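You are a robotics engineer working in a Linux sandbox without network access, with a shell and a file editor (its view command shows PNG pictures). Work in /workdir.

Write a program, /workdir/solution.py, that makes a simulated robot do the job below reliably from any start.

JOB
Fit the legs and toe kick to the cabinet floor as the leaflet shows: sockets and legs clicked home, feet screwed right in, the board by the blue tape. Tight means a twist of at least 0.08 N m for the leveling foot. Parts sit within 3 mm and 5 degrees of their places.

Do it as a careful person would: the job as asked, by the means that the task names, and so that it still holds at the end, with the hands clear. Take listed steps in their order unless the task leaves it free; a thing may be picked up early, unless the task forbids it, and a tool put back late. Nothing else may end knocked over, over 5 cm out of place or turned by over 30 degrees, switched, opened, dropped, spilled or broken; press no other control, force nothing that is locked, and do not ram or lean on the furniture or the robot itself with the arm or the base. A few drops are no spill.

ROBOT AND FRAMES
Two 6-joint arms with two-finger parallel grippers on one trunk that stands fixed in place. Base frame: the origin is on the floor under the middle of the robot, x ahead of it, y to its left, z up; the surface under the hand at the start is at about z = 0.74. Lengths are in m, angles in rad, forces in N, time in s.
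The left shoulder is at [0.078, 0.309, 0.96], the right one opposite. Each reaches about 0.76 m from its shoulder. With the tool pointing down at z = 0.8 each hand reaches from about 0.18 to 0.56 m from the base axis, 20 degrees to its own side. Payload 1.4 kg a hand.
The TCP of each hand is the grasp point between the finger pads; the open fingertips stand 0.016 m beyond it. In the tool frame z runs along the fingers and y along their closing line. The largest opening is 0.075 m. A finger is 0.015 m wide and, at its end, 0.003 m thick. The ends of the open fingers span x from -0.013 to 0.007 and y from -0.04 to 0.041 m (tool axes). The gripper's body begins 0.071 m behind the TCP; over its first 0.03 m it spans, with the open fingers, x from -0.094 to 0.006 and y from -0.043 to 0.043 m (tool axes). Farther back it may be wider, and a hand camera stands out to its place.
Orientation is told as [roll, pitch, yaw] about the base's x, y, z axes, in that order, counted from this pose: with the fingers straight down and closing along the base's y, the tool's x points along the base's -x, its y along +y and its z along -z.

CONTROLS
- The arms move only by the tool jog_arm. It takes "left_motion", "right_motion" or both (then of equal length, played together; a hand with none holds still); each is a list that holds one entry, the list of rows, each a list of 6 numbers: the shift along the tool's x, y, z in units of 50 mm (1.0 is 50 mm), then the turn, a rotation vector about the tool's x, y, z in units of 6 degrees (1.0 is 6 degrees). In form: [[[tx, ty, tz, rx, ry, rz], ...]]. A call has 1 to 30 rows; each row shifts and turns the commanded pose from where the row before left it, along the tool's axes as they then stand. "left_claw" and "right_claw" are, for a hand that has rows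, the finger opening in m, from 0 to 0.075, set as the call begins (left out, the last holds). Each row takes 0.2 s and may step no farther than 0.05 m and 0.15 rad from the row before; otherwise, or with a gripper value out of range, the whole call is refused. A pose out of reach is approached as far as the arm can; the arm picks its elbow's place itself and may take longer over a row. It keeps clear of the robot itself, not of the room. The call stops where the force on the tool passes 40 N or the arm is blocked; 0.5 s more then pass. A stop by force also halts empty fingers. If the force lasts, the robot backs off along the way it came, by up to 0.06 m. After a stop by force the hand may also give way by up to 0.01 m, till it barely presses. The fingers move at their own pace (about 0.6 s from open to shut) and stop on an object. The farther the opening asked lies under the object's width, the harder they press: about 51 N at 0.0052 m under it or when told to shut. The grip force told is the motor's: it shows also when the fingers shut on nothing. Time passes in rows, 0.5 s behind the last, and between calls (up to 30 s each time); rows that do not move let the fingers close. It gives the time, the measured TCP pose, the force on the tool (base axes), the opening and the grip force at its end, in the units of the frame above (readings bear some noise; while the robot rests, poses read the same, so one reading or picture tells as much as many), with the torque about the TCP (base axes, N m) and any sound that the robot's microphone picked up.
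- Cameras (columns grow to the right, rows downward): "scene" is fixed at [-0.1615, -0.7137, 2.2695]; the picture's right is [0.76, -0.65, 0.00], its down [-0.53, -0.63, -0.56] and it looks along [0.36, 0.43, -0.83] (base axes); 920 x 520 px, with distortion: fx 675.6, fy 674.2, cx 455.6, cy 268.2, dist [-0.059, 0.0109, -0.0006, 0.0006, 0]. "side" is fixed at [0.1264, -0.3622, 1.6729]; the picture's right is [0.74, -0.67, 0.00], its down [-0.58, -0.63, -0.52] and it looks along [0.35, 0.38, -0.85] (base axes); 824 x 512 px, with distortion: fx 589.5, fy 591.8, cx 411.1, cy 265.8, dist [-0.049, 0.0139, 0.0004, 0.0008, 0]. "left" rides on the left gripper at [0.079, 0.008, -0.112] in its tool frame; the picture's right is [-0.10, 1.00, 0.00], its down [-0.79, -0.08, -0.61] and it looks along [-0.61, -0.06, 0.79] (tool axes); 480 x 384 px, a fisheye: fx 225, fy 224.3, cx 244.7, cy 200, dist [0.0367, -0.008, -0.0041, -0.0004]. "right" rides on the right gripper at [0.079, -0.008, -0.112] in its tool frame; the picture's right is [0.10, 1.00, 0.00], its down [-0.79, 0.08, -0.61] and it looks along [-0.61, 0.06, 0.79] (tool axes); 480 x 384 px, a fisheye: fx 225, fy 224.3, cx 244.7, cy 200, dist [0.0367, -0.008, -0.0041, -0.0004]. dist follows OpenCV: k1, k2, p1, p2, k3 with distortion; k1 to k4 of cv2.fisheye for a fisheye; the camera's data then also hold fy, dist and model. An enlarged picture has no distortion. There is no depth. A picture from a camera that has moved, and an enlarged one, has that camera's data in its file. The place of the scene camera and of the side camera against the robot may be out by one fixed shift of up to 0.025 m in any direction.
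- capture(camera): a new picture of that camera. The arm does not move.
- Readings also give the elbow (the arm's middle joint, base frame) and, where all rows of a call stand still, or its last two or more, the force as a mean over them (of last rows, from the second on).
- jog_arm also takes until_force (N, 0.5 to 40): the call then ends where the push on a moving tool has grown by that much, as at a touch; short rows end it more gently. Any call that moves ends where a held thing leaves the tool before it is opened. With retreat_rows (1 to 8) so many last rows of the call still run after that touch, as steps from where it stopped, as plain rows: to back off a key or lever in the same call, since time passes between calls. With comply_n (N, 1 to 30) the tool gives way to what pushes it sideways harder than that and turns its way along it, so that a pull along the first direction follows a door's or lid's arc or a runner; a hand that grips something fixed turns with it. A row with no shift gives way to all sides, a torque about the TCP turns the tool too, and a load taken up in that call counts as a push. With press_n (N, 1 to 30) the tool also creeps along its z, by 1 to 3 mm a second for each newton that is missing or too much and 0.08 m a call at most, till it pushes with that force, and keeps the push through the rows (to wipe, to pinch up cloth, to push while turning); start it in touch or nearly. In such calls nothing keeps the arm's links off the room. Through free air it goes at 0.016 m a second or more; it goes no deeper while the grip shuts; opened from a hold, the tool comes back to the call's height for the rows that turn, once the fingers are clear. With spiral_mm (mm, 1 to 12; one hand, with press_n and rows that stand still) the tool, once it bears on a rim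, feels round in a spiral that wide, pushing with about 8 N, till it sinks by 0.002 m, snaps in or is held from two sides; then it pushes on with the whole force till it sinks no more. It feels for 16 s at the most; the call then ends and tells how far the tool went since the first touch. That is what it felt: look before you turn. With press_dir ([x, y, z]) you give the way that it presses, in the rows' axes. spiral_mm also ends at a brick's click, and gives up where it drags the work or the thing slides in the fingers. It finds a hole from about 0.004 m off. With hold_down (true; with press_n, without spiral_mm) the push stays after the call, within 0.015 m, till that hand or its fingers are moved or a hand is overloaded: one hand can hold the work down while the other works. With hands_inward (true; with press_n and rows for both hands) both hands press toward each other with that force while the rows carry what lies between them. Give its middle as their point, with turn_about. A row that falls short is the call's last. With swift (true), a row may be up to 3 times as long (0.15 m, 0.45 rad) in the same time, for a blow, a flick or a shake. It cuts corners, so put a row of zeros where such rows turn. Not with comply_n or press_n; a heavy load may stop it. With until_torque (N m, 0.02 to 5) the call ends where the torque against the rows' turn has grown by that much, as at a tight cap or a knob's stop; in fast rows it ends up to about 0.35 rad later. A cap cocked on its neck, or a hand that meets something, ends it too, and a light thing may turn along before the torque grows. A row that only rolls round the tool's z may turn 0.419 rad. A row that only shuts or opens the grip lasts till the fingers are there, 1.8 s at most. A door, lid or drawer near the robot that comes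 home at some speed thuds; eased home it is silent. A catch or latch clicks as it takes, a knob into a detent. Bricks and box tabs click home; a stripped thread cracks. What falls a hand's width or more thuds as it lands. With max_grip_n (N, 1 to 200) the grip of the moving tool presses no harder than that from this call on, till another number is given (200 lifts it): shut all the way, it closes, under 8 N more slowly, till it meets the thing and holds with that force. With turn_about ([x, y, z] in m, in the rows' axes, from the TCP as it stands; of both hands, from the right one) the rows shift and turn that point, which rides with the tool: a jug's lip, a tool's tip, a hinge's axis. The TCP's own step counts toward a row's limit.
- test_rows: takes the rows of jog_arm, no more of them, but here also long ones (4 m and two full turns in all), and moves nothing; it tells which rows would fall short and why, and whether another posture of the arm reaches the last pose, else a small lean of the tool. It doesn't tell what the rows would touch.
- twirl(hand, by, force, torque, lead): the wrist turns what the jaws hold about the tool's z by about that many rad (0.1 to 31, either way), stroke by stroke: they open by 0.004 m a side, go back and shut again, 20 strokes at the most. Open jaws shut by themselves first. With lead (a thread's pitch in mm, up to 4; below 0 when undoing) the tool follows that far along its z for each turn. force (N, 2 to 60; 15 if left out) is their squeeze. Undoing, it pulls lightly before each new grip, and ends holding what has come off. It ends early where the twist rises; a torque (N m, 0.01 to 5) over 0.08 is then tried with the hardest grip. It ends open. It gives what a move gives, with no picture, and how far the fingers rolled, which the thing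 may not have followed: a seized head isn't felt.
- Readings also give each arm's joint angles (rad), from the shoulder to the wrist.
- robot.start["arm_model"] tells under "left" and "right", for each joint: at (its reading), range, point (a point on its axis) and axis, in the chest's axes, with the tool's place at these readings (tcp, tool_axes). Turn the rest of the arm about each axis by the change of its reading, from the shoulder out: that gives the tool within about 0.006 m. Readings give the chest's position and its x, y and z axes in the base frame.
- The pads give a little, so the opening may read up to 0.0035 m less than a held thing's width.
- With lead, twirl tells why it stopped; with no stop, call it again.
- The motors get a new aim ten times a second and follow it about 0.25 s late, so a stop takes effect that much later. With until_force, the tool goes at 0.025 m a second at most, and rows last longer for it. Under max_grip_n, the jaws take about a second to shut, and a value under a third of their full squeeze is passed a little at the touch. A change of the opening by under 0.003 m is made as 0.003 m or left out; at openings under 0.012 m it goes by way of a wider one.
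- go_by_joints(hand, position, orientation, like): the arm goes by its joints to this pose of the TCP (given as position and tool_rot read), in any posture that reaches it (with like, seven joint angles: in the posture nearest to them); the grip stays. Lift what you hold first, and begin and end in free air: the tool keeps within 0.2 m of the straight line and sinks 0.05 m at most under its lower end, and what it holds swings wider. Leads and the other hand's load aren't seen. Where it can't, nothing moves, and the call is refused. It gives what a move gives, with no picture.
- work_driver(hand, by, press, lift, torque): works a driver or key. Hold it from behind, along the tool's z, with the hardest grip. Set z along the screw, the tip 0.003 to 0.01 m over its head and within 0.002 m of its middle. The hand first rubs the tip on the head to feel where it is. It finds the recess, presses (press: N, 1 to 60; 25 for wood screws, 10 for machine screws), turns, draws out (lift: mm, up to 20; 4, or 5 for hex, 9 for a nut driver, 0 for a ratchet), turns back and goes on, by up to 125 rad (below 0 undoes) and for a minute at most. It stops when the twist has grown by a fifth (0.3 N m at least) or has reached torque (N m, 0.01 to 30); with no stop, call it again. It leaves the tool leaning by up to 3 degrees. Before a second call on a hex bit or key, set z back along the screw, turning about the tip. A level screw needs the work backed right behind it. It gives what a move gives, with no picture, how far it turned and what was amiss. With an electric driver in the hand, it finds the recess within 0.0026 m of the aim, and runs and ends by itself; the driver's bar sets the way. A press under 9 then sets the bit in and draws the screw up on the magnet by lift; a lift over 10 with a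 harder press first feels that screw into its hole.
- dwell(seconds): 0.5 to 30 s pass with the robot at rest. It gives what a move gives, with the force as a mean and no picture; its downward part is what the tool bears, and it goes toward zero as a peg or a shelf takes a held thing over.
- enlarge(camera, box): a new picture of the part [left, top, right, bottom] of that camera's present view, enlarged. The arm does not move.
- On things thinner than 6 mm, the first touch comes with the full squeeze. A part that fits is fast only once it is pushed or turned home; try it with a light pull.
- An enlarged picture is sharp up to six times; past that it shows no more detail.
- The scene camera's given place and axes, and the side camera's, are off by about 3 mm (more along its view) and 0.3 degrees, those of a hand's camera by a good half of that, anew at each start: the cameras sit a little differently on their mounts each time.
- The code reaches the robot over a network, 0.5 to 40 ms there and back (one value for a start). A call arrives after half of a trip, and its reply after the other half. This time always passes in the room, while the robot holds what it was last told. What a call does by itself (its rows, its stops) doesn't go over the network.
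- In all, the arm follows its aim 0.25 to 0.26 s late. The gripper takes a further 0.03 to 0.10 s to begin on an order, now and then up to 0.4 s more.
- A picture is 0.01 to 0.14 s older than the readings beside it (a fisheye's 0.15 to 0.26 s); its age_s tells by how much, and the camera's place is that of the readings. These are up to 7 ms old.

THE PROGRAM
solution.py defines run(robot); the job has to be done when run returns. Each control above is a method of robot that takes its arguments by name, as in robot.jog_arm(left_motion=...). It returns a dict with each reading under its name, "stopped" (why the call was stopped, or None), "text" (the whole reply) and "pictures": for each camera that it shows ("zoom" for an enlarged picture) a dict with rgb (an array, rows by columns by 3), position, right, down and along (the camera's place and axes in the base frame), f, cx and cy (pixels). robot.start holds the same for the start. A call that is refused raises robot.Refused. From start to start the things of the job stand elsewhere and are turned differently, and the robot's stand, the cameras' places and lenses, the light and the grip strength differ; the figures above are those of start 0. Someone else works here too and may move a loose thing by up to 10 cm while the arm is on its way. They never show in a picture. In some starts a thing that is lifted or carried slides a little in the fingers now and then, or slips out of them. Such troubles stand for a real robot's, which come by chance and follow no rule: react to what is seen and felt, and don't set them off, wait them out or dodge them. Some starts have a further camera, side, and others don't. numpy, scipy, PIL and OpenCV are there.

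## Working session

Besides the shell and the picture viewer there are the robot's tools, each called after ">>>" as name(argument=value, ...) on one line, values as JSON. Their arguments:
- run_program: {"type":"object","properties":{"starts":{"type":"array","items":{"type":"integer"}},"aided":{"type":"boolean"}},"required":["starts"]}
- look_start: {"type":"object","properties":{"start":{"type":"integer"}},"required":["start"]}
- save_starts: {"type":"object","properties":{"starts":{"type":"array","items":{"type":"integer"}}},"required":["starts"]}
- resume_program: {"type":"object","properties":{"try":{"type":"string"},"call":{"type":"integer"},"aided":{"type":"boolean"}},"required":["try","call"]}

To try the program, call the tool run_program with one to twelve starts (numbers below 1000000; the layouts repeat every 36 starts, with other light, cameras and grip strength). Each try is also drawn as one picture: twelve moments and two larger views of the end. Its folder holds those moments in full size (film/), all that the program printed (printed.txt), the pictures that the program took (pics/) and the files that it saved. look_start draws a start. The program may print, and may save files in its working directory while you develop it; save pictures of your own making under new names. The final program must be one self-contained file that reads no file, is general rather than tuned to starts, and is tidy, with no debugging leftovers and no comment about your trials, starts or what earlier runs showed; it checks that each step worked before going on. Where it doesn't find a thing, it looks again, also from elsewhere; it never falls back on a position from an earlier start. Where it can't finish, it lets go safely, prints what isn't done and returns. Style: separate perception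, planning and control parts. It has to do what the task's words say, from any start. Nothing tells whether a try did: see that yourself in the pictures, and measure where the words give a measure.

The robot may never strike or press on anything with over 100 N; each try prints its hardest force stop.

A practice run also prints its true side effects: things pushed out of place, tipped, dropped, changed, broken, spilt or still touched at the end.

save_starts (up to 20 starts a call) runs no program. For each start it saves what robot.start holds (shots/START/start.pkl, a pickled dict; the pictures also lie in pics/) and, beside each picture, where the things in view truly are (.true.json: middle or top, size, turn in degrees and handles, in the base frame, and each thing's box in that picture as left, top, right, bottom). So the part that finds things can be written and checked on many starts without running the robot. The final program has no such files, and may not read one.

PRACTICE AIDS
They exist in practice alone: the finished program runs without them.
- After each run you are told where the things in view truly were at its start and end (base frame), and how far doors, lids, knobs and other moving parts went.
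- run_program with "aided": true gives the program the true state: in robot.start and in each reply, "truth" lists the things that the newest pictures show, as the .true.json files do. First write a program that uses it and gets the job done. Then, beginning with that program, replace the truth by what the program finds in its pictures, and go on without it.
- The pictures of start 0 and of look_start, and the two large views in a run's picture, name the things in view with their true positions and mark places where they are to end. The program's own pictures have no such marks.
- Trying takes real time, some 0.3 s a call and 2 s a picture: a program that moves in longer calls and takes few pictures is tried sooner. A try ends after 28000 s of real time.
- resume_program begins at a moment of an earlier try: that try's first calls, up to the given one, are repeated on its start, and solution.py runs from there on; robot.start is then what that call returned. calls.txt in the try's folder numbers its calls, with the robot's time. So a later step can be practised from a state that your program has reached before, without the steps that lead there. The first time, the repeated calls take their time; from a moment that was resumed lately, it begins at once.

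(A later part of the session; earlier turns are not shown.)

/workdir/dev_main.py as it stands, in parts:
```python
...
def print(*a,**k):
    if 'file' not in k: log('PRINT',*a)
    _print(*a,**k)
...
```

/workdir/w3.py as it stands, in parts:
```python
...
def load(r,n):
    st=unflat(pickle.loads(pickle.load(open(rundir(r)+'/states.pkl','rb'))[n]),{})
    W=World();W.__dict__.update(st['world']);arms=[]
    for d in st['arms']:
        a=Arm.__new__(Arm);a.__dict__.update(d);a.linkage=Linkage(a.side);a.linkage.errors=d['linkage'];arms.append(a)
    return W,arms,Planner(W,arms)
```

>>> run_program(starts=[10,27,23,0,5,15,18,21,28,11,1,6], aided=true)

```text
start 10: the program ran to its end; ended at 535 s after 307 calls; force stops 0; side effects: none; picture: runs/039_start10/film.png
truly, at the start (base frame, m): cabinet floor middle [0.479, 0.01, 0.749], turned -94.0 degrees; toe kick clip middle [0.37, -0.42, 0.755], turned 125.0 degrees; toe kick clip middle [0.63, -0.323, 0.755], turned -83.0 degrees; toe kick board middle [0.668, 0.02, 0.784], turned -90.0 degrees; leg socket middle [0.373, 0.288, 0.763], turned -90.0 degrees; cabinet leg middle [0.385, 0.361, 0.756], turned -176.0 degrees; leveling foot middle [0.495, -0.326, 0.759], turned -34.0 degrees; leg socket middle [0.458, 0.288, 0.763], turned -90.0 degrees; cabinet leg middle [0.463, 0.35, 0.78], turned -84.0 degrees; leveling foot middle [0.457, -0.248, 0.759], turned -90.0 degrees; leg socket middle [0.543, 0.288, 0.763], turned -90.0 degrees; cabinet leg middle [0.549, 0.392, 0.756], turned -39.0 degrees; leveling foot middle [0.727, -0.411, 0.759], turned 170.0 degrees; leg socket middle [0.628, 0.288, 0.763], turned -90.0 degrees; cabinet leg middle [0.648, 0.373, 0.78], turned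 -96.0 degrees; leveling foot middle [0.471, -0.42, 0.759], turned 48.0 degrees
truly, at the end (base frame, m): cabinet floor middle [0.447, 0.011, 0.749], turned -95.0 degrees; toe kick clip middle [0.524, -0.151, 0.778], turned -94.0 degrees; toe kick clip middle [0.548, 0.159, 0.779], turned -97.0 degrees; toe kick board middle [0.673, 0.024, 0.798], turned -88.0 degrees; leg socket middle [0.536, 0.159, 0.767], turned 164.0 degrees; cabinet leg middle [0.385, 0.361, 0.756], turned -176.0 degrees; leveling foot middle [0.495, -0.326, 0.759], turned -34.0 degrees; leg socket middle [0.458, 0.288, 0.763], turned -90.0 degrees; cabinet leg middle [0.463, 0.35, 0.78], turned -84.0 degrees; leveling foot middle [0.457, -0.248, 0.759], turned -90.0 degrees; leg socket middle [0.512, -0.15, 0.767], turned -134.0 degrees; cabinet leg middle [0.549, 0.392, 0.756], turned -39.0 degrees; leveling foot middle [0.727, -0.411, 0.759], turned 170.0 degrees; leg socket middle [0.628, 0.288, 0.763], turned -90.0 degrees; cabinet leg middle [0.648, 0.373, 0.78], turned -96.0 degrees; leveling foot middle [0.471, -0.42, 0.759], turned 48.0 degrees
Setback: the board slipped out of the hand.
Setback: something is in the fingers' way to the board.
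Setback: something is in the fingers' way to the board.
Setback: something is in the fingers' way to the board.
t 535 n 307 fitted 12

start 27: the program ran to its end; ended at 791 s after 541 calls; force stops 0; side effects: none; picture: runs/039_start27/film.png
truly, at the start (base frame, m): cabinet floor middle [0.493, 0.021, 0.749], turned -89.0 degrees; toe kick clip middle [0.456, -0.447, 0.755], turned -106.0 degrees; toe kick clip middle [0.449, -0.358, 0.755], turned 101.0 degrees; toe kick board middle [0.695, 0.01, 0.784], turned -90.0 degrees; leg socket middle [0.373, 0.288, 0.763], turned -90.0 degrees; cabinet leg middle [0.344, 0.384, 0.756], turned 38.0 degrees; leveling foot middle [0.372, -0.248, 0.759], turned -90.0 degrees; leg socket middle [0.458, 0.288, 0.763], turned -90.0 degrees; cabinet leg middle [0.421, 0.391, 0.756], turned 37.0 degrees; leveling foot middle [0.667, -0.246, 0.759], turned 55.0 degrees; leg socket middle [0.549, 0.329, 0.761], turned 94.0 degrees; cabinet leg middle [0.513, 0.399, 0.756], turned 63.0 degrees; leveling foot middle [0.588, -0.385, 0.759], turned 59.0 degrees; leg socket middle [0.628, 0.288, 0.763], turned -90.0 degrees; cabinet leg middle [0.749, 0.336, 0.756], turned 176.0 degrees; leveling foot middle [0.346, -0.349, 0.759], turned 135.0 degrees
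truly, at the end (base frame, m): cabinet floor middle [0.458, 0.018, 0.749], turned -89.0 degrees; toe kick clip middle [0.547, 0.174, 0.779], turned -90.0 degrees; toe kick clip middle [0.55, -0.136, 0.779], turned -90.0 degrees; toe kick board middle [0.578, 0.017, 0.81], turned -89.0 degrees; leg socket middle [0.373, 0.288, 0.763], turned -90.0 degrees; cabinet leg middle [0.344, 0.384, 0.756], turned 38.0 degrees; leveling foot middle [0.372, -0.248, 0.759], turned -90.0 degrees; leg socket middle [0.535, 0.174, 0.767], turned -105.0 degrees; cabinet leg middle [0.421, 0.391, 0.756], turned 37.0 degrees; leveling foot middle [0.667, -0.246, 0.759], turned 55.0 degrees; leg socket middle [0.538, -0.136, 0.767], turned -13.0 degrees; cabinet leg middle [0.513, 0.399, 0.756], turned 63.0 degrees; leveling foot middle [0.588, -0.385, 0.759], turned 59.0 degrees; leg socket middle [0.628, 0.288, 0.763], turned -90.0 degrees; cabinet leg middle [0.749, 0.336, 0.756], turned 176.0 degrees; leveling foot middle [0.346, -0.349, 0.759], turned 135.0 degrees
t 791 n 541 fitted 13

start 23: the program ran to its end; ended at 755 s after 527 calls; force stops 0; side effects: none; picture: runs/039_start23/film.png
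truly, at the start (base frame, m): cabinet floor middle [0.471, 0.154, 0.749], turned -94.0 degrees; toe kick clip middle [0.437, -0.21, 0.755], turned -74.0 degrees; toe kick clip middle [0.681, -0.178, 0.755], turned 115.0 degrees; toe kick board middle [0.693, 0.147, 0.784], turned -90.0 degrees; leg socket middle [0.323, 0.435, 0.761], turned -56.0 degrees; cabinet leg middle [0.333, 0.523, 0.756], turned -25.0 degrees; leveling foot middle [0.341, -0.184, 0.759], turned -39.0 degrees; leg socket middle [0.458, 0.438, 0.763], turned -90.0 degrees; cabinet leg middle [0.46, 0.527, 0.756], turned -167.0 degrees; leveling foot middle [0.532, -0.172, 0.759], turned -103.0 degrees; leg socket middle [0.543, 0.438, 0.763], turned -90.0 degrees; cabinet leg middle [0.57, 0.505, 0.756], turned 130.0 degrees; leveling foot middle [0.502, -0.288, 0.759], turned 97.0 degrees; leg socket middle [0.628, 0.438, 0.763], turned -90.0 degrees; cabinet leg middle [0.758, 0.496, 0.756], turned 148.0 degrees; leveling foot middle [0.657, -0.267, 0.759], turned -19.0 degrees
truly, at the end (base frame, m): cabinet floor middle [0.442, 0.156, 0.749], turned -95.0 degrees; toe kick clip middle [0.545, 0.303, 0.78], turned -95.0 degrees; toe kick clip middle [0.52, -0.006, 0.779], turned -95.0 degrees; toe kick board middle [0.562, 0.144, 0.81], turned -95.0 degrees; leg socket middle [0.323, 0.435, 0.761], turned -56.0 degrees; cabinet leg middle [0.333, 0.523, 0.756], turned -25.0 degrees; leveling foot middle [0.341, -0.184, 0.759], turned -39.0 degrees; leg socket middle [0.532, 0.305, 0.767], turned 175.0 degrees; cabinet leg middle [0.46, 0.527, 0.756], turned -167.0 degrees; leveling foot middle [0.532, -0.172, 0.759], turned -103.0 degrees; leg socket middle [0.508, -0.004, 0.767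], turned -140.0 degrees; cabinet leg middle [0.57, 0.505, 0.756], turned 130.0 degrees; leveling foot middle [0.502, -0.288, 0.759], turned 97.0 degrees; leg socket middle [0.628, 0.438, 0.763], turned -90.0 degrees; cabinet leg middle [0.758, 0.496, 0.756], turned 148.0 degrees; leveling foot middle [0.657, -0.267, 0.759], turned -19.0 degrees
t 756 n 527 fitted 13

start 0: the program ran to its end; ended at 751 s after 541 calls; force stops 0; side effects: none; picture: runs/039_start0/film.png
truly, at the start (base frame, m): cabinet floor middle [0.462, 0.115, 0.749], turned -92.0 degrees; toe kick clip middle [0.339, -0.234, 0.755], turned -5.0 degrees; toe kick clip middle [0.486, -0.354, 0.755], turned -69.0 degrees; toe kick board middle [0.667, 0.138, 0.784], turned -90.0 degrees; leg socket middle [0.335, 0.395, 0.762], turned -5.0 degrees; cabinet leg middle [0.333, 0.48, 0.756], turned -140.0 degrees; leveling foot middle [0.372, -0.148, 0.759], turned -90.0 degrees; leg socket middle [0.423, 0.428, 0.762], turned -38.0 degrees; cabinet leg middle [0.468, 0.498, 0.756], turned -87.0 degrees; leveling foot middle [0.449, -0.243, 0.759], turned -54.0 degrees; leg socket middle [0.543, 0.388, 0.763], turned -90.0 degrees; cabinet leg middle [0.533, 0.456, 0.78], turned -89.0 degrees; leveling foot middle [0.754, -0.201, 0.759], turned 2.0 degrees; leg socket middle [0.628, 0.388, 0.763], turned -90.0 degrees; cabinet leg middle [0.673, 0.517, 0.756], turned 126.0 degrees; leveling foot middle [0.597, -0.247, 0.759], turned -173.0 degrees
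truly, at the end (base frame, m): cabinet floor middle [0.447, 0.116, 0.749], turned -92.0 degrees; toe kick clip middle [0.533, -0.042, 0.779], turned -92.0 degrees; toe kick clip middle [0.542, 0.268, 0.78], turned -92.0 degrees; toe kick board middle [0.569, 0.111, 0.809], turned -92.0 degrees; leg socket middle [0.53, 0.268, 0.767], turned -94.0 degrees; cabinet leg middle [0.333, 0.48, 0.756], turned -140.0 degrees; leveling foot middle [0.372, -0.148, 0.759], turned -90.0 degrees; leg socket middle [0.521, -0.041, 0.767], turned -111.0 degrees; cabinet leg middle [0.468, 0.498, 0.756], turned -87.0 degrees; leveling foot middle [0.449, -0.243, 0.759], turned -54.0 degrees; leg socket middle [0.543, 0.388, 0.763], turned -90.0 degrees; cabinet leg middle [0.533, 0.456, 0.78], turned -89.0 degrees; leveling foot middle [0.754, -0.201, 0.759], turned 2.0 degrees; leg socket middle [0.628, 0.388, 0.763], turned -90.0 degrees; cabinet leg middle [0.673, 0.517, 0.756], turned 126.0 degrees; leveling foot middle [0.597, -0.247, 0.759], turned -173.0 degrees
t 751 n 541 fitted 13

start 5: the program ran to its end; ended at 607 s after 378 calls; force stops 0; side effects: none; picture: runs/039_start5/film.png
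truly, at the start (base frame, m): cabinet floor middle [0.465, 0.119, 0.749], turned -90.0 degrees; toe kick clip middle [0.606, -0.342, 0.755], turned -116.0 degrees; toe kick clip middle [0.698, -0.238, 0.755], turned 0.0 degrees; toe kick board middle [0.668, 0.12, 0.784], turned -90.0 degrees; leg socket middle [0.373, 0.388, 0.763], turned -90.0 degrees; cabinet leg middle [0.344, 0.498, 0.756], turned -155.0 degrees; leveling foot middle [0.368, -0.237, 0.759], turned -132.0 degrees; leg socket middle [0.458, 0.388, 0.763], turned -90.0 degrees; cabinet leg middle [0.426, 0.469, 0.756], turned 37.0 degrees; leveling foot middle [0.457, -0.148, 0.759], turned -90.0 degrees; leg socket middle [0.543, 0.388, 0.763], turned -90.0 degrees; cabinet leg middle [0.514, 0.489, 0.756], turned 7.0 degrees; leveling foot middle [0.495, -0.22, 0.759], turned -11.0 degrees; leg socket middle [0.628, 0.388, 0.763], turned -90.0 degrees; cabinet leg middle [0.617, 0.482, 0.756], turned 159.0 degrees; leveling foot middle [0.746, -0.122, 0.759], turned -82.0 degrees
truly, at the end (base frame, m): cabinet floor middle [0.45, 0.119, 0.749], turned -90.0 degrees; toe kick clip middle [0.541, 0.274, 0.78], turned -90.0 degrees; toe kick clip middle [0.54, -0.036, 0.78], turned -90.0 degrees; toe kick board middle [0.574, 0.116, 0.809], turned -90.0 degrees; leg socket middle [0.373, 0.388, 0.763], turned -90.0 degrees; cabinet leg middle [0.344, 0.498, 0.756], turned -155.0 degrees; leveling foot middle [0.368, -0.237, 0.759], turned -132.0 degrees; leg socket middle [0.529, 0.274, 0.767], turned -149.0 degrees; cabinet leg middle [0.426, 0.469, 0.756], turned 37.0 degrees; leveling foot middle [0.457, -0.148, 0.759], turned -90.0 degrees; leg socket middle [0.528, -0.036, 0.768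], turned -141.0 degrees; cabinet leg middle [0.514, 0.489, 0.756], turned 7.0 degrees; leveling foot middle [0.495, -0.22, 0.759], turned -11.0 degrees; leg socket middle [0.628, 0.388, 0.763], turned -90.0 degrees; cabinet leg middle [0.617, 0.482, 0.756], turned 159.0 degrees; leveling foot middle [0.746, -0.122, 0.759], turned -82.0 degrees
Setback: the board slipped out of the hand.
Setback: the left arm fell short of its goal.
Setback: the left arm fell short of its goal.
Setback: the board is not to be seen.
t 606 n 378 fitted 12

start 15: the program ran to its end; ended at 729 s after 498 calls; force stops 0; side effects: none; picture: runs/039_start15/film.png
truly, at the start (base frame, m): cabinet floor middle [0.496, 0.189, 0.749], turned -91.0 degrees; toe kick clip middle [0.454, -0.182, 0.755], turned 163.0 degrees; toe kick clip middle [0.458, -0.296, 0.755], turned -93.0 degrees; toe kick board middle [0.668, 0.17, 0.784], turned -90.0 degrees; leg socket middle [0.373, 0.438, 0.763], turned -90.0 degrees; cabinet leg middle [0.369, 0.509, 0.756], turned 4.0 degrees; leveling foot middle [0.364, -0.132, 0.759], turned 102.0 degrees; leg socket middle [0.458, 0.438, 0.763], turned -90.0 degrees; cabinet leg middle [0.497, 0.501, 0.78], turned -112.0 degrees; leveling foot middle [0.457, -0.098, 0.759], turned -90.0 degrees; leg socket middle [0.543, 0.438, 0.763], turned -90.0 degrees; cabinet leg middle [0.648, 0.503, 0.756], turned 170.0 degrees; leveling foot middle [0.571, -0.172, 0.759], turned 90.0 degrees; leg socket middle [0.628, 0.438, 0.763], turned -90.0 degrees; cabinet leg middle [0.566, 0.515, 0.756], turned -76.0 degrees; leveling foot middle [0.646, -0.242, 0.759], turned -113.0 degrees
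truly, at the end (base frame, m): cabinet floor middle [0.297, 0.19, 0.749], turned -133.0 degrees; toe kick clip middle [0.47, 0.243, 0.781], turned -125.0 degrees; toe kick clip middle [0.257, 0.017, 0.779], turned -130.0 degrees; toe kick board middle [0.416, 0.103, 0.801], turned -125.0 degrees; leg socket middle [0.46, 0.251, 0.768], turned -36.0 degrees; cabinet leg middle [0.369, 0.509, 0.756], turned 4.0 degrees; leveling foot middle [0.364, -0.132, 0.759], turned 102.0 degrees; leg socket middle [0.249, 0.024, 0.768], turned -171.0 degrees; cabinet leg middle [0.497, 0.501, 0.78], turned -112.0 degrees; leveling foot middle [0.457, -0.098, 0.759], turned -90.0 degrees; leg socket middle [0.543, 0.438, 0.763], turned -90.0 degrees; cabinet leg middle [0.648, 0.503, 0.756], turned 170.0 degrees; leveling foot middle [0.571, -0.172, 0.759], turned 90.0 degrees; leg socket middle [0.628, 0.438, 0.763], turned -90.0 degrees; cabinet leg middle [0.566, 0.515, 0.756], turned -76.0 degrees; leveling foot middle [0.646, -0.242, 0.759], turned -113.0 degrees
Setback: the board slipped out of the hand.
Setback: the board is not to be seen.
Setback: the board is not to be seen.
Setback: the board is not to be seen.
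t 730 n 498 fitted 12

start 18: the program ran to its end; ended at 750 s after 517 calls; force stops 0; side effects: none; picture: runs/039_start18/film.png
truly, at the start (base frame, m): cabinet floor middle [0.493, 0.105, 0.749], turned -89.0 degrees; toe kick clip middle [0.389, -0.309, 0.755], turned -34.0 degrees; toe kick clip middle [0.556, -0.208, 0.755], turned 146.0 degrees; toe kick board middle [0.668, 0.12, 0.784], turned -90.0 degrees; leg socket middle [0.334, 0.383, 0.762], turned 125.0 degrees; cabinet leg middle [0.383, 0.526, 0.756], turned 134.0 degrees; leveling foot middle [0.661, -0.159, 0.759], turned 123.0 degrees; leg socket middle [0.431, 0.434, 0.761], turned -134.0 degrees; cabinet leg middle [0.474, 0.497, 0.756], turned 109.0 degrees; leveling foot middle [0.332, -0.164, 0.759], turned 175.0 degrees; leg socket middle [0.548, 0.436, 0.762], turned -177.0 degrees; cabinet leg middle [0.546, 0.498, 0.756], turned 3.0 degrees; leveling foot middle [0.486, -0.305, 0.759], turned 71.0 degrees; leg socket middle [0.628, 0.388, 0.763], turned -90.0 degrees; cabinet leg middle [0.653, 0.479, 0.756], turned 120.0 degrees; leveling foot middle [0.671, -0.303, 0.759], turned 22.0 degrees
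truly, at the end (base frame, m): cabinet floor middle [0.467, 0.105, 0.749], turned -89.0 degrees; toe kick clip middle [0.554, 0.262, 0.778], turned -89.0 degrees; toe kick clip middle [0.56, -0.048, 0.778], turned -89.0 degrees; toe kick board middle [0.585, 0.106, 0.81], turned -89.0 degrees; leg socket middle [0.542, 0.262, 0.767], turned 166.0 degrees; cabinet leg middle [0.383, 0.526, 0.756], turned 134.0 degrees; leveling foot middle [0.661, -0.159, 0.759], turned 123.0 degrees; leg socket middle [0.548, -0.048, 0.767], turned 112.0 degrees; cabinet leg middle [0.474, 0.497, 0.756], turned 109.0 degrees; leveling foot middle [0.332, -0.164, 0.759], turned 175.0 degrees; leg socket middle [0.548, 0.436, 0.762], turned -177.0 degrees; cabinet leg middle [0.546, 0.498, 0.756], turned 3.0 degrees; leveling foot middle [0.486, -0.305, 0.759], turned 71.0 degrees; leg socket middle [0.628, 0.388, 0.763], turned -90.0 degrees; cabinet leg middle [0.653, 0.479, 0.756], turned 120.0 degrees; leveling foot middle [0.671, -0.303, 0.759], turned 22.0 degrees
t 750 n 517 fitted 13

start 21: the program ran to its end; ended at 1439 s after 582 calls; force stops 0; side effects: none; picture: runs/039_start21/film.png
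truly, at the start (base frame, m): cabinet floor middle [0.474, 0.074, 0.749], turned -94.0 degrees; toe kick clip middle [0.539, -0.381, 0.755], turned 81.0 degrees; toe kick clip middle [0.761, -0.188, 0.755], turned 15.0 degrees; toe kick board middle [0.668, 0.07, 0.784], turned -90.0 degrees; leg socket middle [0.372, 0.391, 0.762], turned 47.0 degrees; cabinet leg middle [0.391, 0.466, 0.756], turned -110.0 degrees; leveling foot middle [0.372, -0.198, 0.759], turned -90.0 degrees; leg socket middle [0.458, 0.338, 0.763], turned -90.0 degrees; cabinet leg middle [0.453, 0.401, 0.78], turned -93.0 degrees; leveling foot middle [0.457, -0.198, 0.759], turned -90.0 degrees; leg socket middle [0.538, 0.379, 0.761], turned 66.0 degrees; cabinet leg middle [0.486, 0.468, 0.756], turned 16.0 degrees; leveling foot middle [0.385, -0.279, 0.759], turned -120.0 degrees; leg socket middle [0.628, 0.338, 0.763], turned -90.0 degrees; cabinet leg middle [0.625, 0.441, 0.756], turned -10.0 degrees; leveling foot middle [0.574, -0.233, 0.759], turned -171.0 degrees
truly, at the end (base frame, m): cabinet floor middle [0.444, 0.076, 0.749], turned -95.0 degrees; toe kick clip middle [0.546, 0.223, 0.778], turned -95.0 degrees; toe kick clip middle [0.699, -0.196, 0.762], turned 104.0 degrees; toe kick board middle [0.668, 0.07, 0.784], turned -90.0 degrees; leg socket middle [0.534, 0.224, 0.767], turned 10.0 degrees; cabinet leg middle [0.391, 0.466, 0.756], turned -110.0 degrees; leveling foot middle [0.372, -0.198, 0.759], turned -90.0 degrees; leg socket middle [0.458, 0.338, 0.763], turned -90.0 degrees; cabinet leg middle [0.453, 0.401, 0.78], turned -93.0 degrees; leveling foot middle [0.457, -0.198, 0.759], turned -90.0 degrees; leg socket middle [0.51, -0.085, 0.767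], turned -25.0 degrees; cabinet leg middle [0.486, 0.468, 0.756], turned 16.0 degrees; leveling foot middle [0.385, -0.279, 0.759], turned -120.0 degrees; leg socket middle [0.628, 0.338, 0.763], turned -90.0 degrees; cabinet leg middle [0.625, 0.441, 0.756], turned -10.0 degrees; leveling foot middle [0.55, -0.239, 0.759], turned -173.0 degrees
Setback: a clip is not where it was.
Setback: no clip could be brought to its place.
Setback: no clip could be brought to its place.
Setback: no clip could be brought to its place.
t 1439 n 582 fitted 3

start 28: the program ran to its end; ended at 943 s after 591 calls; force stops 1, the hardest at 40 N; side effects: none; picture: runs/039_start28/film.png
truly, at the start (base frame, m): cabinet floor middle [0.483, 0.116, 0.749], turned -89.0 degrees; toe kick clip middle [0.775, -0.149, 0.755], turned -93.0 degrees; toe kick clip middle [0.739, -0.233, 0.755], turned -72.0 degrees; toe kick board middle [0.668, 0.12, 0.784], turned -90.0 degrees; leg socket middle [0.366, 0.426, 0.762], turned 25.0 degrees; cabinet leg middle [0.435, 0.524, 0.756], turned -6.0 degrees; leveling foot middle [0.363, -0.341, 0.759], turned 161.0 degrees; leg socket middle [0.458, 0.388, 0.763], turned -90.0 degrees; cabinet leg middle [0.521, 0.493, 0.78], turned -105.0 degrees; leveling foot middle [0.372, -0.147, 0.759], turned -26.0 degrees; leg socket middle [0.543, 0.388, 0.763], turned -90.0 degrees; cabinet leg middle [0.654, 0.468, 0.756], turned -106.0 degrees; leveling foot middle [0.522, -0.196, 0.759], turned 57.0 degrees; leg socket middle [0.628, 0.388, 0.763], turned -90.0 degrees; cabinet leg middle [0.726, 0.464, 0.756], turned -34.0 degrees; leveling foot middle [0.479, -0.282, 0.759], turned 62.0 degrees
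truly, at the end (base frame, m): cabinet floor middle [0.452, 0.116, 0.749], turned -90.0 degrees; toe kick clip middle [0.541, -0.04, 0.779], turned -91.0 degrees; toe kick clip middle [0.543, 0.27, 0.779], turned -91.0 degrees; toe kick board middle [0.572, 0.141, 0.81], turned -90.0 degrees; leg socket middle [0.529, -0.039, 0.767], turned -43.0 degrees; cabinet leg middle [0.435, 0.524, 0.756], turned -6.0 degrees; leveling foot middle [0.363, -0.341, 0.759], turned 161.0 degrees; leg socket middle [0.531, 0.271, 0.767], turned 170.0 degrees; cabinet leg middle [0.521, 0.493, 0.78], turned -105.0 degrees; leveling foot middle [0.372, -0.147, 0.759], turned -26.0 degrees; leg socket middle [0.543, 0.388, 0.763], turned -90.0 degrees; cabinet leg middle [0.654, 0.468, 0.756], turned -106.0 degrees; leveling foot middle [0.522, -0.196, 0.759], turned 57.0 degrees; leg socket middle [0.628, 0.388, 0.763], turned -90.0 degrees; cabinet leg middle [0.726, 0.464, 0.756], turned -34.0 degrees; leveling foot middle [0.479, -0.282, 0.759], turned 62.0 degrees
Setback: the board slipped out of the hand.
t 943 n 591 fitted 13

start 11: the program ran to its end; ended at 662 s after 485 calls; force stops 0; side effects: none; picture: runs/039_start11/film.png
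truly, at the start (base frame, m): cabinet floor middle [0.38, 0.276, 0.749], turned -89.0 degrees; toe kick clip middle [0.33, -0.102, 0.755], turned -80.0 degrees; toe kick clip middle [0.447, -0.115, 0.755], turned -105.0 degrees; toe kick board middle [0.567, 0.281, 0.784], turned -90.0 degrees; leg socket middle [0.273, 0.538, 0.763], turned -90.0 degrees; cabinet leg middle [0.249, 0.644, 0.756], turned -5.0 degrees; leveling foot middle [0.445, -0.206, 0.759], turned -47.0 degrees; leg socket middle [0.358, 0.538, 0.763], turned -90.0 degrees; cabinet leg middle [0.367, 0.622, 0.756], turned 22.0 degrees; leveling foot middle [0.638, 0.022, 0.759], turned -5.0 degrees; leg socket middle [0.443, 0.538, 0.763], turned -90.0 degrees; cabinet leg middle [0.479, 0.603, 0.756], turned 115.0 degrees; leveling foot middle [0.229, -0.004, 0.759], turned 121.0 degrees; leg socket middle [0.528, 0.538, 0.763], turned -90.0 degrees; cabinet leg middle [0.597, 0.616, 0.756], turned -76.0 degrees; leveling foot middle [0.61, -0.122, 0.759], turned -61.0 degrees
truly, at the end (base frame, m): cabinet floor middle [0.38, 0.276, 0.749], turned -89.0 degrees; toe kick clip middle [0.468, 0.432, 0.779], turned -89.0 degrees; toe kick clip middle [0.474, 0.122, 0.779], turned -89.0 degrees; toe kick board middle [0.502, 0.277, 0.81], turned -89.0 degrees; leg socket middle [0.462, 0.122, 0.767], turned -165.0 degrees; cabinet leg middle [0.249, 0.644, 0.756], turned -5.0 degrees; leveling foot middle [0.445, -0.206, 0.759], turned -47.0 degrees; leg socket middle [0.456, 0.432, 0.767], turned -103.0 degrees; cabinet leg middle [0.367, 0.622, 0.756], turned 22.0 degrees; leveling foot middle [0.638, 0.022, 0.759], turned -5.0 degrees; leg socket middle [0.443, 0.538, 0.763], turned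 -90.0 degrees; cabinet leg middle [0.479, 0.603, 0.756], turned 115.0 degrees; leveling foot middle [0.229, -0.004, 0.759], turned 121.0 degrees; leg socket middle [0.528, 0.538, 0.763], turned -90.0 degrees; cabinet leg middle [0.597, 0.616, 0.756], turned -76.0 degrees; leveling foot middle [0.61, -0.122, 0.759], turned -61.0 degrees
Setback: a clip lies otherwise than it seemed.
Setback: the left arm fell short of its goal.
t 662 n 485 fitted 13

start 1: the program ran to its end; ended at 626 s after 474 calls; force stops 0; side effects: none; picture: runs/039_start1/film.png
truly, at the start (base frame, m): cabinet floor middle [0.369, 0.237, 0.749], turned -89.0 degrees; toe kick clip middle [0.267, -0.13, 0.755], turned 165.0 degrees; toe kick clip middle [0.398, -0.156, 0.755], turned -74.0 degrees; toe kick board middle [0.568, 0.22, 0.784], turned -90.0 degrees; leg socket middle [0.273, 0.488, 0.763], turned -90.0 degrees; cabinet leg middle [0.241, 0.551, 0.756], turned -175.0 degrees; leveling foot middle [0.301, -0.224, 0.759], turned -151.0 degrees; leg socket middle [0.358, 0.488, 0.763], turned -90.0 degrees; cabinet leg middle [0.337, 0.586, 0.756], turned 44.0 degrees; leveling foot middle [0.357, -0.048, 0.759], turned -90.0 degrees; leg socket middle [0.443, 0.488, 0.763], turned -90.0 degrees; cabinet leg middle [0.468, 0.577, 0.756], turned 71.0 degrees; leveling foot middle [0.553, -0.149, 0.759], turned 47.0 degrees; leg socket middle [0.528, 0.488, 0.763], turned -90.0 degrees; cabinet leg middle [0.541, 0.564, 0.756], turned 70.0 degrees; leveling foot middle [0.577, -0.04, 0.759], turned 72.0 degrees
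truly, at the end (base frame, m): cabinet floor middle [0.369, 0.237, 0.749], turned -89.0 degrees; toe kick clip middle [0.458, 0.392, 0.78], turned -89.0 degrees; toe kick clip middle [0.462, 0.082, 0.78], turned -89.0 degrees; toe kick board middle [0.492, 0.238, 0.809], turned -89.0 degrees; leg socket middle [0.273, 0.488, 0.763], turned -90.0 degrees; cabinet leg middle [0.241, 0.551, 0.756], turned -175.0 degrees; leveling foot middle [0.301, -0.224, 0.759], turned -151.0 degrees; leg socket middle [0.449, 0.082, 0.767], turned -93.0 degrees; cabinet leg middle [0.337, 0.586, 0.756], turned 44.0 degrees; leveling foot middle [0.357, -0.048, 0.759], turned -90.0 degrees; leg socket middle [0.446, 0.392, 0.767], turned -90.0 degrees; cabinet leg middle [0.468, 0.577, 0.756], turned 71.0 degrees; leveling foot middle [0.553, -0.149, 0.759], turned 47.0 degrees; leg socket middle [0.528, 0.488, 0.763], turned -90.0 degrees; cabinet leg middle [0.541, 0.564, 0.756], turned 70.0 degrees; leveling foot middle [0.577, -0.04, 0.759], turned 72.0 degrees
t 626 n 474 fitted 13

start 6: the program ran to its end; ended at 626 s after 482 calls; force stops 1, the hardest at 40 N; side effects: none; picture: runs/039_start6/film.png
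truly, at the start (base frame, m): cabinet floor middle [0.335, 0.173, 0.749], turned -87.0 degrees; toe kick clip middle [0.323, -0.191, 0.755], turned -93.0 degrees; toe kick clip middle [0.427, -0.274, 0.755], turned 26.0 degrees; toe kick board middle [0.518, 0.17, 0.784], turned -90.0 degrees; leg socket middle [0.223, 0.438, 0.763], turned -90.0 degrees; cabinet leg middle [0.201, 0.578, 0.756], turned -41.0 degrees; leveling foot middle [0.187, -0.132, 0.759], turned -32.0 degrees; leg socket middle [0.308, 0.438, 0.763], turned -90.0 degrees; cabinet leg middle [0.305, 0.586, 0.756], turned -180.0 degrees; leveling foot middle [0.297, -0.304, 0.759], turned 153.0 degrees; leg socket middle [0.393, 0.438, 0.763], turned -90.0 degrees; cabinet leg middle [0.355, 0.518, 0.756], turned -107.0 degrees; leveling foot middle [0.427, -0.18, 0.759], turned 147.0 degrees; leg socket middle [0.5, 0.485, 0.762], turned -173.0 degrees; cabinet leg middle [0.492, 0.556, 0.756], turned 177.0 degrees; leveling foot middle [0.52, -0.206, 0.759], turned -6.0 degrees
truly, at the end (base frame, m): cabinet floor middle [0.335, 0.173, 0.749], turned -87.0 degrees; toe kick clip middle [0.417, 0.333, 0.779], turned -87.0 degrees; toe kick clip middle [0.434, 0.023, 0.779], turned -87.0 degrees; toe kick board middle [0.458, 0.179, 0.809], turned -87.0 degrees; leg socket middle [0.223, 0.438, 0.763], turned -90.0 degrees; cabinet leg middle [0.201, 0.578, 0.756], turned -41.0 degrees; leveling foot middle [0.187, -0.132, 0.759], turned -32.0 degrees; leg socket middle [0.422, 0.023, 0.767], turned -160.0 degrees; cabinet leg middle [0.305, 0.586, 0.756], turned -180.0 degrees; leveling foot middle [0.297, -0.304, 0.759], turned 153.0 degrees; leg socket middle [0.405, 0.332, 0.767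], turned -96.0 degrees; cabinet leg middle [0.355, 0.518, 0.756], turned -107.0 degrees; leveling foot middle [0.427, -0.18, 0.759], turned 147.0 degrees; leg socket middle [0.5, 0.485, 0.762], turned -173.0 degrees; cabinet leg middle [0.492, 0.556, 0.756], turned 177.0 degrees; leveling foot middle [0.52, -0.206, 0.759], turned -6.0 degrees
t 626 n 482 fitted 13
```

```bash
cd /workdir; cat > x40.py <<'EOF'
import pickle,glob,sys,numpy as np
D=np.pi/180
for f in sorted(glob.glob('runs/%s_*/trials.pkl'%sys.argv[1])):
    R=pickle.load(open(f,'rb'));print(f.split('/')[1])
    for r in R:
        B,C=r['truth'];Bh,Ch=r['held'];m=r['miss']
        s=lambda B,C:('%.0f %.1f %.0f t%d'%B[0] if B else '-')+' c'+','.join('%d'%c[2] for c in C)
        print('  %-14s'%str(r['manner']),'at y%.1f z%.1f r%.1f'%(r['at'][1]*1e3,r['at'][2]*1e3,r['at'][3]/D),'| held',s(Bh,Ch),'| open',s(B,C),'| seen',None if m is None else '%.0f %.1f %.1f r%.1f'%(*(m[:3]*1e3),m[3]/D))
EOF
python x40.py 039
```

```text
039_start0
  (1, 0, 5)      at y1.4 z-0.4 r-0.7 | held 1 118.1 53 t1 c2,2 | open 1 122.1 51 t10 c7,6 | seen 1 6.7 -0.4 r-9.1
  (0, 0.5, 3)    at y1.9 z-0.2 r-0.3 | held 0 118.0 53 t1 c1,3 | open -0 122.0 51 t9 c7,6 | seen -0 6.3 -0.4 r-8.6
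  (1, 1, 5)      at y0.1 z-0.7 r-1.1 | held 0 118.0 52 t2 c3,4 | open -0 122.0 51 t9 c7,5 | seen 0 5.9 -0.4 r-7.8
  (0.5, 0.5, 8)  at y1.5 z-0.3 r-0.9 | held 1 118.1 52 t1 c1,5 | open 1 122.1 51 t9 c7,5 | seen 0 6.3 -0.4 r-8.6
  (0, 0, 5)      at y1.6 z-0.8 r-0.8 | held 0 118.0 53 t1 c1,2 | open -0 122.0 51 t10 c7,6 | seen -0 6.5 -0.4 r-8.9
  (0.5, 0, 5)    at y0.7 z-0.7 r-1.1 | held 1 118.1 52 t2 c3,4 | open 1 122.1 51 t9 c7,6 | seen 0 6.1 -0.4 r-8.3
  (0, 1, 5)      at y1.4 z-0.8 r-0.3 | held -1 118.0 53 t1 c1,1 | open -1 122.0 51 t10 c7,6 | seen -0 6.5 -0.4 r-8.9
  (0.5, 0.5, 5)  at y1.3 z-1.2 r-0.8 | held 1 117.6 52 t2 c4,4 | open 1 121.6 51 t8 c7,5 | seen 0 5.8 -0.4 r-7.6
  (1.5, 0.5, 5)  at y1.4 z-1.3 r-1.0 | held 1 117.6 52 t2 c3,5 | open 1 120.6 51 t7 c7,5 | seen 0 5.4 -0.4 r-6.7
  (0.5, -0.5, 3) at y2.4 z0.2 r-0.6 | held 1 117.6 53 t1 c1,2 | open 1 121.6 51 t10 c7,6 | seen 0 6.3 -0.4 r-8.7
  (0.5, 0.3, 3)  at y1.7 z-1.6 r-0.9 | held 1 117.6 52 t2 c4,4 | open 1 121.6 51 t9 c7,5 | seen 0 6.0 -0.4 r-8.0
  (1, 0.5, 5)    at y1.8 z-0.2 r-1.1 | held 1 117.6 52 t2 c4,3 | open 1 121.6 51 t10 c7,6 | seen 0 6.4 -0.4 r-8.7
039_start1
  (0, 1, 5)      at y1.2 z-1.4 r0.5 | held -0 116.5 53 t1 c2,3 | open -0 121.5 51 t8 c7,8 | seen 1 6.5 -0.5 r-8.2
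  (1, 1, 5)      at y1.7 z-0.7 r-0.8 | held 1 117.5 53 t0 c1,3 | open 1 123.5 51 t11 c7,8 | seen 1 7.7 -0.4 r-10.5
  (1.5, 0.5, 5)  at y1.4 z-1.0 r-1.7 | held 2 117.5 52 t1 c3,3 | open 2 123.5 51 t11 c7,8 | seen 1 7.7 -0.4 r-10.5
  (0.5, 0.5, 8)  at y1.6 z-1.0 r-0.5 | held 2 117.5 53 t0 c1,4 | open 2 122.5 51 t10 c8,8 | seen 0 7.1 -0.3 r-9.7
  (1, 0, 5)      at y1.7 z-0.7 r-1.3 | held 1 117.5 53 t1 c2,3 | open 1 123.5 51 t11 c7,8 | seen 1 7.8 -0.5 r-10.8
  (0, 0, 5)      at y1.9 z-0.6 r-0.1 | held -0 117.5 53 t0 c1,3 | open -0 122.5 51 t11 c8,8 | seen 0 7.7 -0.3 r-10.5
  (0.5, 0.5, 5)  at y1.7 z-0.6 r-0.7 | held -1 117.5 53 t0 c1,2 | open -1 123.5 51 t11 c7,8 | seen 0 7.7 -0.4 r-10.5
  (0.5, 0, 5)    at y1.7 z-0.6 r-1.2 | held -2 117.5 53 t1 c1,2 | open -2 123.5 51 t11 c7,8 | seen -1 7.8 -0.4 r-10.6
  (1, 0.5, 5)    at y1.9 z-0.8 r-1.3 | held -0 118.5 53 t1 c1,2 | open -0 123.5 51 t11 c7,8 | seen 0 7.9 -0.4 r-10.8
  (0, 0.5, 3)    at y2.0 z-0.4 r-0.3 | held -0 117.5 53 t0 c1,2 | open -0 122.5 51 t11 c7,8 | seen 0 7.6 -0.4 r-10.4
  (0.5, -0.5, 3) at y1.9 z-0.4 r-0.9 | held -0 117.5 53 t0 c1,2 | open -0 123.5 51 t11 c7,8 | seen 1 7.8 -0.4 r-10.7
  (0.5, 0.3, 3)  at y2.0 z-0.3 r-0.3 | held -0 117.5 53 t0 c1,2 | open -0 122.5 51 t10 c7,8 | seen 0 7.4 -0.4 r-9.9
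039_start11
  (1, 0, 5)      at y1.4 z-0.1 r-1.6 | held 1 118.0 53 t2 c0,2 | open -0 119.0 52 t5 c4,5 | seen 0 3.7 -0.3 r-5.0
  (0, 1, 5)      at y2.5 z0.2 r-0.3 | held -0 117.0 53 t1 c1,1 | open -0 118.0 52 t2 c2,2 | seen -0 2.2 -0.0 r-1.6
  (0.5, 0.5, 8)  at y2.1 z-0.0 r-0.9 | held 1 118.0 53 t2 c0,2 | open -0 119.0 52 t5 c5,5 | seen 0 3.8 -0.3 r-5.0
  (0, 0.5, 3)    at y2.2 z0.6 r-0.4 | held -0 117.0 53 t1 c0,1 | open -1 119.0 52 t5 c4,5 | seen -1 3.3 -0.2 r-4.8
  (1.5, 0.5, 5)  at y1.3 z-0.3 r-1.9 | held 1 118.0 53 t3 c1,3 | open -0 119.0 52 t5 c4,5 | seen 0 3.8 -0.3 r-4.9
  (1, 1, 5)      at y1.9 z-1.1 r-1.2 | held 1 117.0 53 t2 c0,2 | open -0 119.0 52 t5 c4,5 | seen 0 3.5 -0.4 r-5.0
  (0.5, 0.5, 5)  at y2.0 z0.1 r-0.9 | held 1 118.0 53 t2 c0,1 | open 1 119.0 52 t5 c5,5 | seen 0 3.6 -0.3 r-5.0
  (0.5, 0.3, 3)  at y1.7 z0.0 r-0.9 | held 1 118.0 53 t2 c0,1 | open 1 119.0 52 t5 c4,5 | seen 0 3.5 -0.3 r-5.0
  (0, 0, 5)      at y1.9 z-0.2 r-0.3 | held 1 117.0 53 t1 c1,1 | open 1 119.0 52 t5 c5,5 | seen 1 3.9 -0.3 r-5.0
  (1, 0.5, 5)    at y1.9 z-0.2 r-1.1 | held 2 118.0 53 t2 c1,2 | open 2 119.0 52 t5 c5,5 | seen 1 3.4 -0.3 r-4.9
  (0.5, 0, 5)    at y1.6 z-0.0 r-0.8 | held 1 117.0 53 t1 c3,2 | open 1 119.0 52 t5 c5,5 | seen 0 3.9 -0.3 r-5.0
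  (0.5, -0.5, 3) at y2.0 z-0.0 r-0.7 | held 1 118.0 53 t2 c0,2 | open 1 121.0 52 t8 c5,5 | seen 0 5.6 -0.2 r-7.8
039_start15
  (1, 0.5, 5)    at y-26.5 z-2.4 r2.3 | held -6 121.1 50 t3 c1,2 | open -6 120.1 51 t7 c1,2 | seen None
  (1.5, 0.5, 5)  at y-8.8 z-2.1 r1.7 | held -7 121.1 50 t3 c1,2 | open -6 119.6 51 t7 c2,2 | seen None
  (0.5, 0.3, 3)  at y-7.8 z-1.7 r2.1 | held -4 121.8 50 t3 c1,2 | open -5 120.7 50 t5 c1,2 | seen None
  (1, 1, 5)      at y-7.9 z1.0 r1.3 | held -10 122.0 50 t2 c1,2 | open -10 121.1 50 t4 c1,2 | seen None
  (0.5, -0.5, 3) at y-9.9 z2.1 r1.4 | held -12 121.8 51 t2 c1,1 | open -12 120.8 50 t5 c1,2 | seen None
  (0, 0.5, 3)    at y-15.7 z7.6 r2.6 | held -15 120.8 55 t3 c1,3 | open -15 120.6 50 t5 c1,2 | seen None
  (0.5, 0.5, 8)  at y-19.3 z10.2 r2.6 | held -12 121.1 54 t3 c0,3 | open -11 120.9 50 t4 c1,2 | seen None
  (0, 0, 5)      at y-23.7 z19.6 r3.1 | held -11 119.4 62 t4 c0,5 | open -12 134.7 47 t13 c9,2 | seen None
039_start18
  (0.5, 0.5, 8)  at y2.5 z-0.3 r-1.1 | held 3 118.0 52 t2 c2,2 | open 3 120.0 52 t5 c5,5 | seen 1 4.2 -0.5 r-5.0
  (1, 0.5, 5)    at y2.1 z1.0 r-1.4 | held 1 118.0 53 t2 c1,3 | open 1 119.0 52 t6 c5,5 | seen 0 3.9 -0.4 r-5.2
  (0, 1, 5)      at y1.7 z0.8 r-0.4 | held 2 118.0 53 t1 c1,1 | open 2 122.0 52 t9 c5,6 | seen 0 6.2 -0.4 r-8.6
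  (1, 0, 5)      at y2.7 z-0.4 r-1.4 | held 2 118.0 53 t2 c1,3 | open 2 119.0 52 t6 c5,5 | seen 0 3.9 -0.4 r-5.2
  (0.5, 0.5, 5)  at y1.6 z-0.4 r-1.0 | held 1 118.0 53 t1 c1,3 | open 1 121.0 52 t8 c5,6 | seen 0 5.4 -0.3 r-7.4
  (1.5, 0.5, 5)  at y2.4 z0.4 r-2.0 | held 2 118.0 53 t2 c1,2 | open 1 122.0 52 t9 c5,6 | seen 0 6.2 -0.4 r-8.6
  (0.5, 0, 5)    at y1.9 z0.7 r-1.4 | held 1 118.0 53 t2 c1,3 | open -0 121.0 52 t9 c5,5 | seen -0 5.7 -0.3 r-7.9
  (1, 1, 5)      at y1.8 z-0.1 r-1.8 | held 2 118.0 53 t2 c1,4 | open 2 120.0 52 t6 c5,6 | seen 1 4.0 -0.4 r-5.4
  (0, 0, 5)      at y2.3 z1.3 r-0.6 | held 2 118.0 53 t1 c1,2 | open 2 121.0 52 t9 c5,6 | seen 1 5.8 -0.4 r-8.0
  (0.5, -0.5, 3) at y1.4 z-0.4 r-1.1 | held 2 118.0 53 t1 c1,2 | open 2 120.0 52 t5 c5,5 | seen 1 4.3 -0.4 r-5.2
  (0, 0.5, 3)    at y2.2 z0.4 r-0.9 | held 2 118.0 53 t1 c1,1 | open 2 118.0 53 t1 c1,1 | seen 0 2.2 -0.1 r-1.0
  (0.5, 0.3, 3)  at y1.6 z0.1 r-1.3 | held 2 118.0 53 t2 c2,2 | open 2 118.0 52 t2 c2,2 | seen 1 2.6 -0.1 r-1.7
039_start23
  (0, 0, 5)      at y0.8 z-1.3 r0.0 | held 2 117.3 53 t1 c2,1 | open 2 118.3 53 t2 c2,1 | seen 0 1.5 -0.4 r-1.0
  (1, 1, 5)      at y1.4 z-1.6 r-0.5 | held 1 118.2 53 t1 c1,4 | open 1 118.2 52 t2 c1,4 | seen 0 2.1 -0.4 r-1.4
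  (0.5, 0, 5)    at y1.5 z-1.4 r-0.3 | held 2 117.3 52 t1 c4,3 | open 3 121.4 52 t7 c7,5 | seen 1 4.8 -0.6 r-6.1
  (1.5, 0.5, 5)  at y0.9 z-3.0 r-0.6 | held 3 117.4 52 t1 c5,4 | open 3 119.4 52 t6 c6,4 | seen 1 3.8 -0.6 r-5.2
  (0, 1, 5)      at y2.1 z-2.4 r-0.3 | held 2 118.3 53 t1 c1,3 | open 2 122.3 52 t9 c7,5 | seen 0 5.7 -0.4 r-8.0
  (0.5, 0.5, 8)  at y1.1 z-2.1 r-0.5 | held 2 118.3 52 t1 c2,4 | open 2 121.3 52 t8 c7,4 | seen 1 5.4 -0.4 r-7.5
  (0, 0.5, 3)    at y1.1 z-2.2 r-0.1 | held 2 117.3 52 t1 c5,4 | open 2 120.3 52 t7 c7,4 | seen 1 4.5 -0.6 r-6.1
  (0.5, -0.5, 3) at y1.6 z-2.2 r-0.4 | held 3 118.4 52 t1 c3,2 | open 3 121.4 52 t7 c7,4 | seen 1 4.8 -0.6 r-6.3
  (0.5, 0.5, 5)  at y1.6 z-2.2 r-0.7 | held 3 118.4 52 t1 c3,3 | open 3 121.4 52 t7 c7,4 | seen 1 4.8 -0.6 r-6.3
  (1, 0.5, 5)    at y1.4 z-2.7 r-0.8 | held 2 118.3 52 t2 c3,4 | open 2 121.3 52 t7 c7,4 | seen 1 4.8 -0.6 r-6.2
  (1, 0, 5)      at y1.3 z-2.4 r-0.8 | held 2 118.3 52 t1 c3,3 | open 2 121.3 52 t7 c7,4 | seen 1 4.8 -0.6 r-6.3
  (0.5, 0.3, 3)  at y1.4 z-2.5 r-0.7 | held 3 118.4 52 t1 c3,4 | open 3 120.4 52 t7 c7,4 | seen 1 4.6 -0.6 r-6.3
039_start27
  (0.5, 0.3, 3)  at y1.7 z1.4 r-1.1 | held 2 117.5 53 t1 c0,1 | open 2 119.5 52 t5 c4,5 | seen 0 3.7 -0.2 r-4.3
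  (0, 0.5, 3)    at y1.6 z0.3 r-0.2 | held 2 116.5 53 t0 c0,1 | open 2 120.5 52 t9 c5,5 | seen 0 6.2 -0.5 r-7.9
  (1, 0, 5)      at y0.4 z0.9 r-1.6 | held 1 117.5 53 t1 c1,2 | open 1 118.5 52 t5 c5,5 | seen 0 3.5 -0.3 r-4.4
  (1, 1, 5)      at y0.1 z1.3 r-1.7 | held 1 117.5 52 t2 c2,2 | open 1 119.5 52 t5 c5,5 | seen 0 4.1 -0.6 r-4.7
  (0, 0, 5)      at y0.3 z1.0 r-1.0 | held 2 117.5 53 t1 c1,1 | open 2 119.5 52 t5 c5,5 | seen 1 3.8 -0.2 r-4.4
  (1, 0.5, 5)    at y1.0 z0.2 r-2.0 | held 2 117.5 53 t2 c2,2 | open 2 118.5 52 t2 c2,2 | seen None
  (0.5, -0.5, 3) at y2.1 z0.6 r-1.5 | held 3 117.5 53 t1 c1,1 | open 2 118.5 52 t5 c5,5 | seen None
  (0.5, 0.5, 5)  at y0.8 z-0.6 r-1.8 | held 4 117.4 52 t2 c2,2 | open 4 118.4 52 t2 c2,2 | seen 0 2.2 0.4 r-1.7
  (0, 1, 5)      at y1.1 z0.4 r-1.3 | held 3 117.5 53 t2 c1,2 | open 3 119.5 52 t5 c5,5 | seen None
  (0.5, 0.5, 8)  at y0.3 z-3.6 r-2.0 | held 4 117.4 52 t2 c2,3 | open 4 119.4 52 t5 c5,5 | seen None
  (0.5, 0, 5)    at y2.1 z-5.6 r-2.8 | held 6 118.4 52 t3 c2,3 | open 6 119.4 52 t5 c5,5 | seen None
  (1.5, 0.5, 5)  at y-0.2 z-1.8 r-3.0 | held 3 118.5 52 t3 c3,3 | open 3 118.5 52 t3 c3,3 | seen None
039_start28
  (0.5, -0.5, 3) at y-7.4 z0.7 r-1.5 | held -24 116.5 53 t0 c2,0 | open -24 115.5 53 t0 c4,0 | seen -0 -0.5 -0.2 r1.0
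  (0, 1, 5)      at y-5.0 z-0.3 r-0.2 | held -27 115.5 53 t1 c2,0 | open -27 115.5 53 t1 c3,0 | seen 0 -0.2 -0.2 r0.7
  (0.5, 0.5, 8)  at y-3.1 z-0.5 r0.1 | held -25 115.5 53 t0 c3,0 | open -25 115.5 53 t0 c3,1 | seen 0 -0.2 -0.2 r0.7
  (0, 0, 5)      at y-2.8 z-1.0 r-0.0 | held -23 115.5 53 t0 c2,0 | open -23 114.5 53 t1 c2,0 | seen -0 -0.9 -0.2 r1.4
  (1, 1, 5)      at y-3.9 z-1.0 r-0.0 | held -24 114.5 53 t0 c2,0 | open -24 115.5 53 t0 c2,0 | seen -0 -0.7 -0.2 r0.9
  (0.5, 0.3, 3)  at y-2.3 z0.3 r0.5 | held -24 115.5 53 t0 c1,0 | open -24 115.5 53 t1 c3,0 | seen -0 -0.6 -0.2 r1.1
  (1.5, 0.5, 5)  at y-5.3 z-1.7 r-0.5 | held -25 115.5 53 t0 c2,0 | open -25 114.5 53 t1 c2,0 | seen -0 -1.2 -0.2 r1.7
  (1, 0, 5)      at y-3.5 z0.4 r0.0 | held -23 115.5 53 t0 c2,0 | open -23 114.5 53 t3 c1,0 | seen 0 -1.6 -0.1 r3.3
  (1, 0.5, 5)    at y-3.7 z0.2 r0.1 | held -24 115.5 53 t0 c3,0 | open -24 114.5 53 t2 c2,0 | seen 0 -1.3 -0.2 r2.1
  (0.5, 0, 5)    at y-3.5 z-0.0 r0.2 | held -26 115.5 53 t0 c3,0 | open -26 114.5 53 t2 c2,0 | seen -0 -1.4 -0.2 r2.1
  (0.5, 0.5, 5)  at y-2.8 z-0.5 r0.4 | held -25 116.0 53 t0 c2,0 | open -25 115.0 53 t1 c2,0 | seen -0 -0.9 -0.2 r1.5
  (0, 0.5, 3)    at y-2.6 z-0.6 r0.2 | held -25 116.0 53 t0 c1,0 | open -25 115.0 53 t1 c3,0 | seen -0 -1.2 -0.2 r1.9
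039_start5
  (1, 0.5, 5)    at y0.1 z1.1 r-1.8 | held -4 117.0 55 t3 c1,3 | open -5 121.0 51 t9 c8,6 | seen -0 5.7 -0.4 r-7.9
  (1.5, 0.5, 5)  at y18.4 z8.8 r-0.6 | held 0 122.0 51 t10 c9,6 | open 0 115.0 53 t1 c4,2 | seen -0 -0.9 -0.0 r1.0
039_start6
  (0, 0, 5)      at y2.1 z-1.2 r-0.2 | held -1 117.6 53 t0 c1,2 | open -1 122.6 51 t10 c6,6 | seen -1 6.8 -0.3 r-9.4
  (1.5, 0.5, 5)  at y2.3 z-1.1 r-1.7 | held 1 118.5 52 t2 c2,2 | open 1 121.5 51 t9 c6,6 | seen 0 6.6 -0.5 r-8.8
  (0, 0.5, 3)    at y2.4 z-0.8 r0.0 | held -0 117.6 53 t0 c1,2 | open -0 122.6 51 t10 c6,6 | seen 0 6.7 -0.3 r-9.3
  (1, 1, 5)      at y1.7 z-1.0 r-0.9 | held -0 117.6 53 t1 c2,2 | open -0 122.6 51 t10 c6,6 | seen 0 6.7 -0.4 r-9.2
  (0.5, 0.3, 3)  at y2.4 z-0.7 r-0.5 | held -1 117.6 53 t0 c1,2 | open -1 121.6 52 t9 c5,6 | seen -0 6.7 -0.3 r-9.1
  (0, 1, 5)      at y2.4 z-1.0 r0.0 | held -0 116.6 53 t0 c2,2 | open -0 122.6 52 t10 c6,6 | seen 0 6.7 -0.3 r-9.3
  (0.5, 0.5, 5)  at y1.8 z-1.5 r-0.5 | held -0 117.6 53 t0 c2,2 | open -0 122.6 51 t10 c6,6 | seen -0 6.7 -0.4 r-9.3
  (0.5, 0, 5)    at y2.9 z-1.3 r-0.7 | held 2 117.5 53 t0 c1,2 | open 2 122.5 52 t9 c6,6 | seen 0 6.6 -0.4 r-9.0
  (1, 0.5, 5)    at y1.5 z-1.6 r-1.3 | held -1 117.6 53 t1 c2,2 | open -1 122.6 51 t10 c6,6 | seen -0 6.8 -0.3 r-9.3
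  (0.5, -0.5, 3) at y2.2 z-0.7 r-0.8 | held -0 117.6 53 t1 c1,2 | open -0 121.6 52 t9 c5,6 | seen 0 6.6 -0.4 r-9.1
  (1, 0, 5)      at y1.5 z-1.2 r-1.2 | held -0 117.6 53 t1 c2,2 | open -0 122.6 52 t9 c6,6 | seen 0 6.7 -0.4 r-9.1
  (0.5, 0.5, 8)  at y1.9 z-1.5 r-0.8 | held 1 117.5 53 t0 c2,2 | open 1 122.5 51 t10 c6,6 | seen 0 6.9 -0.4 r-9.5
```

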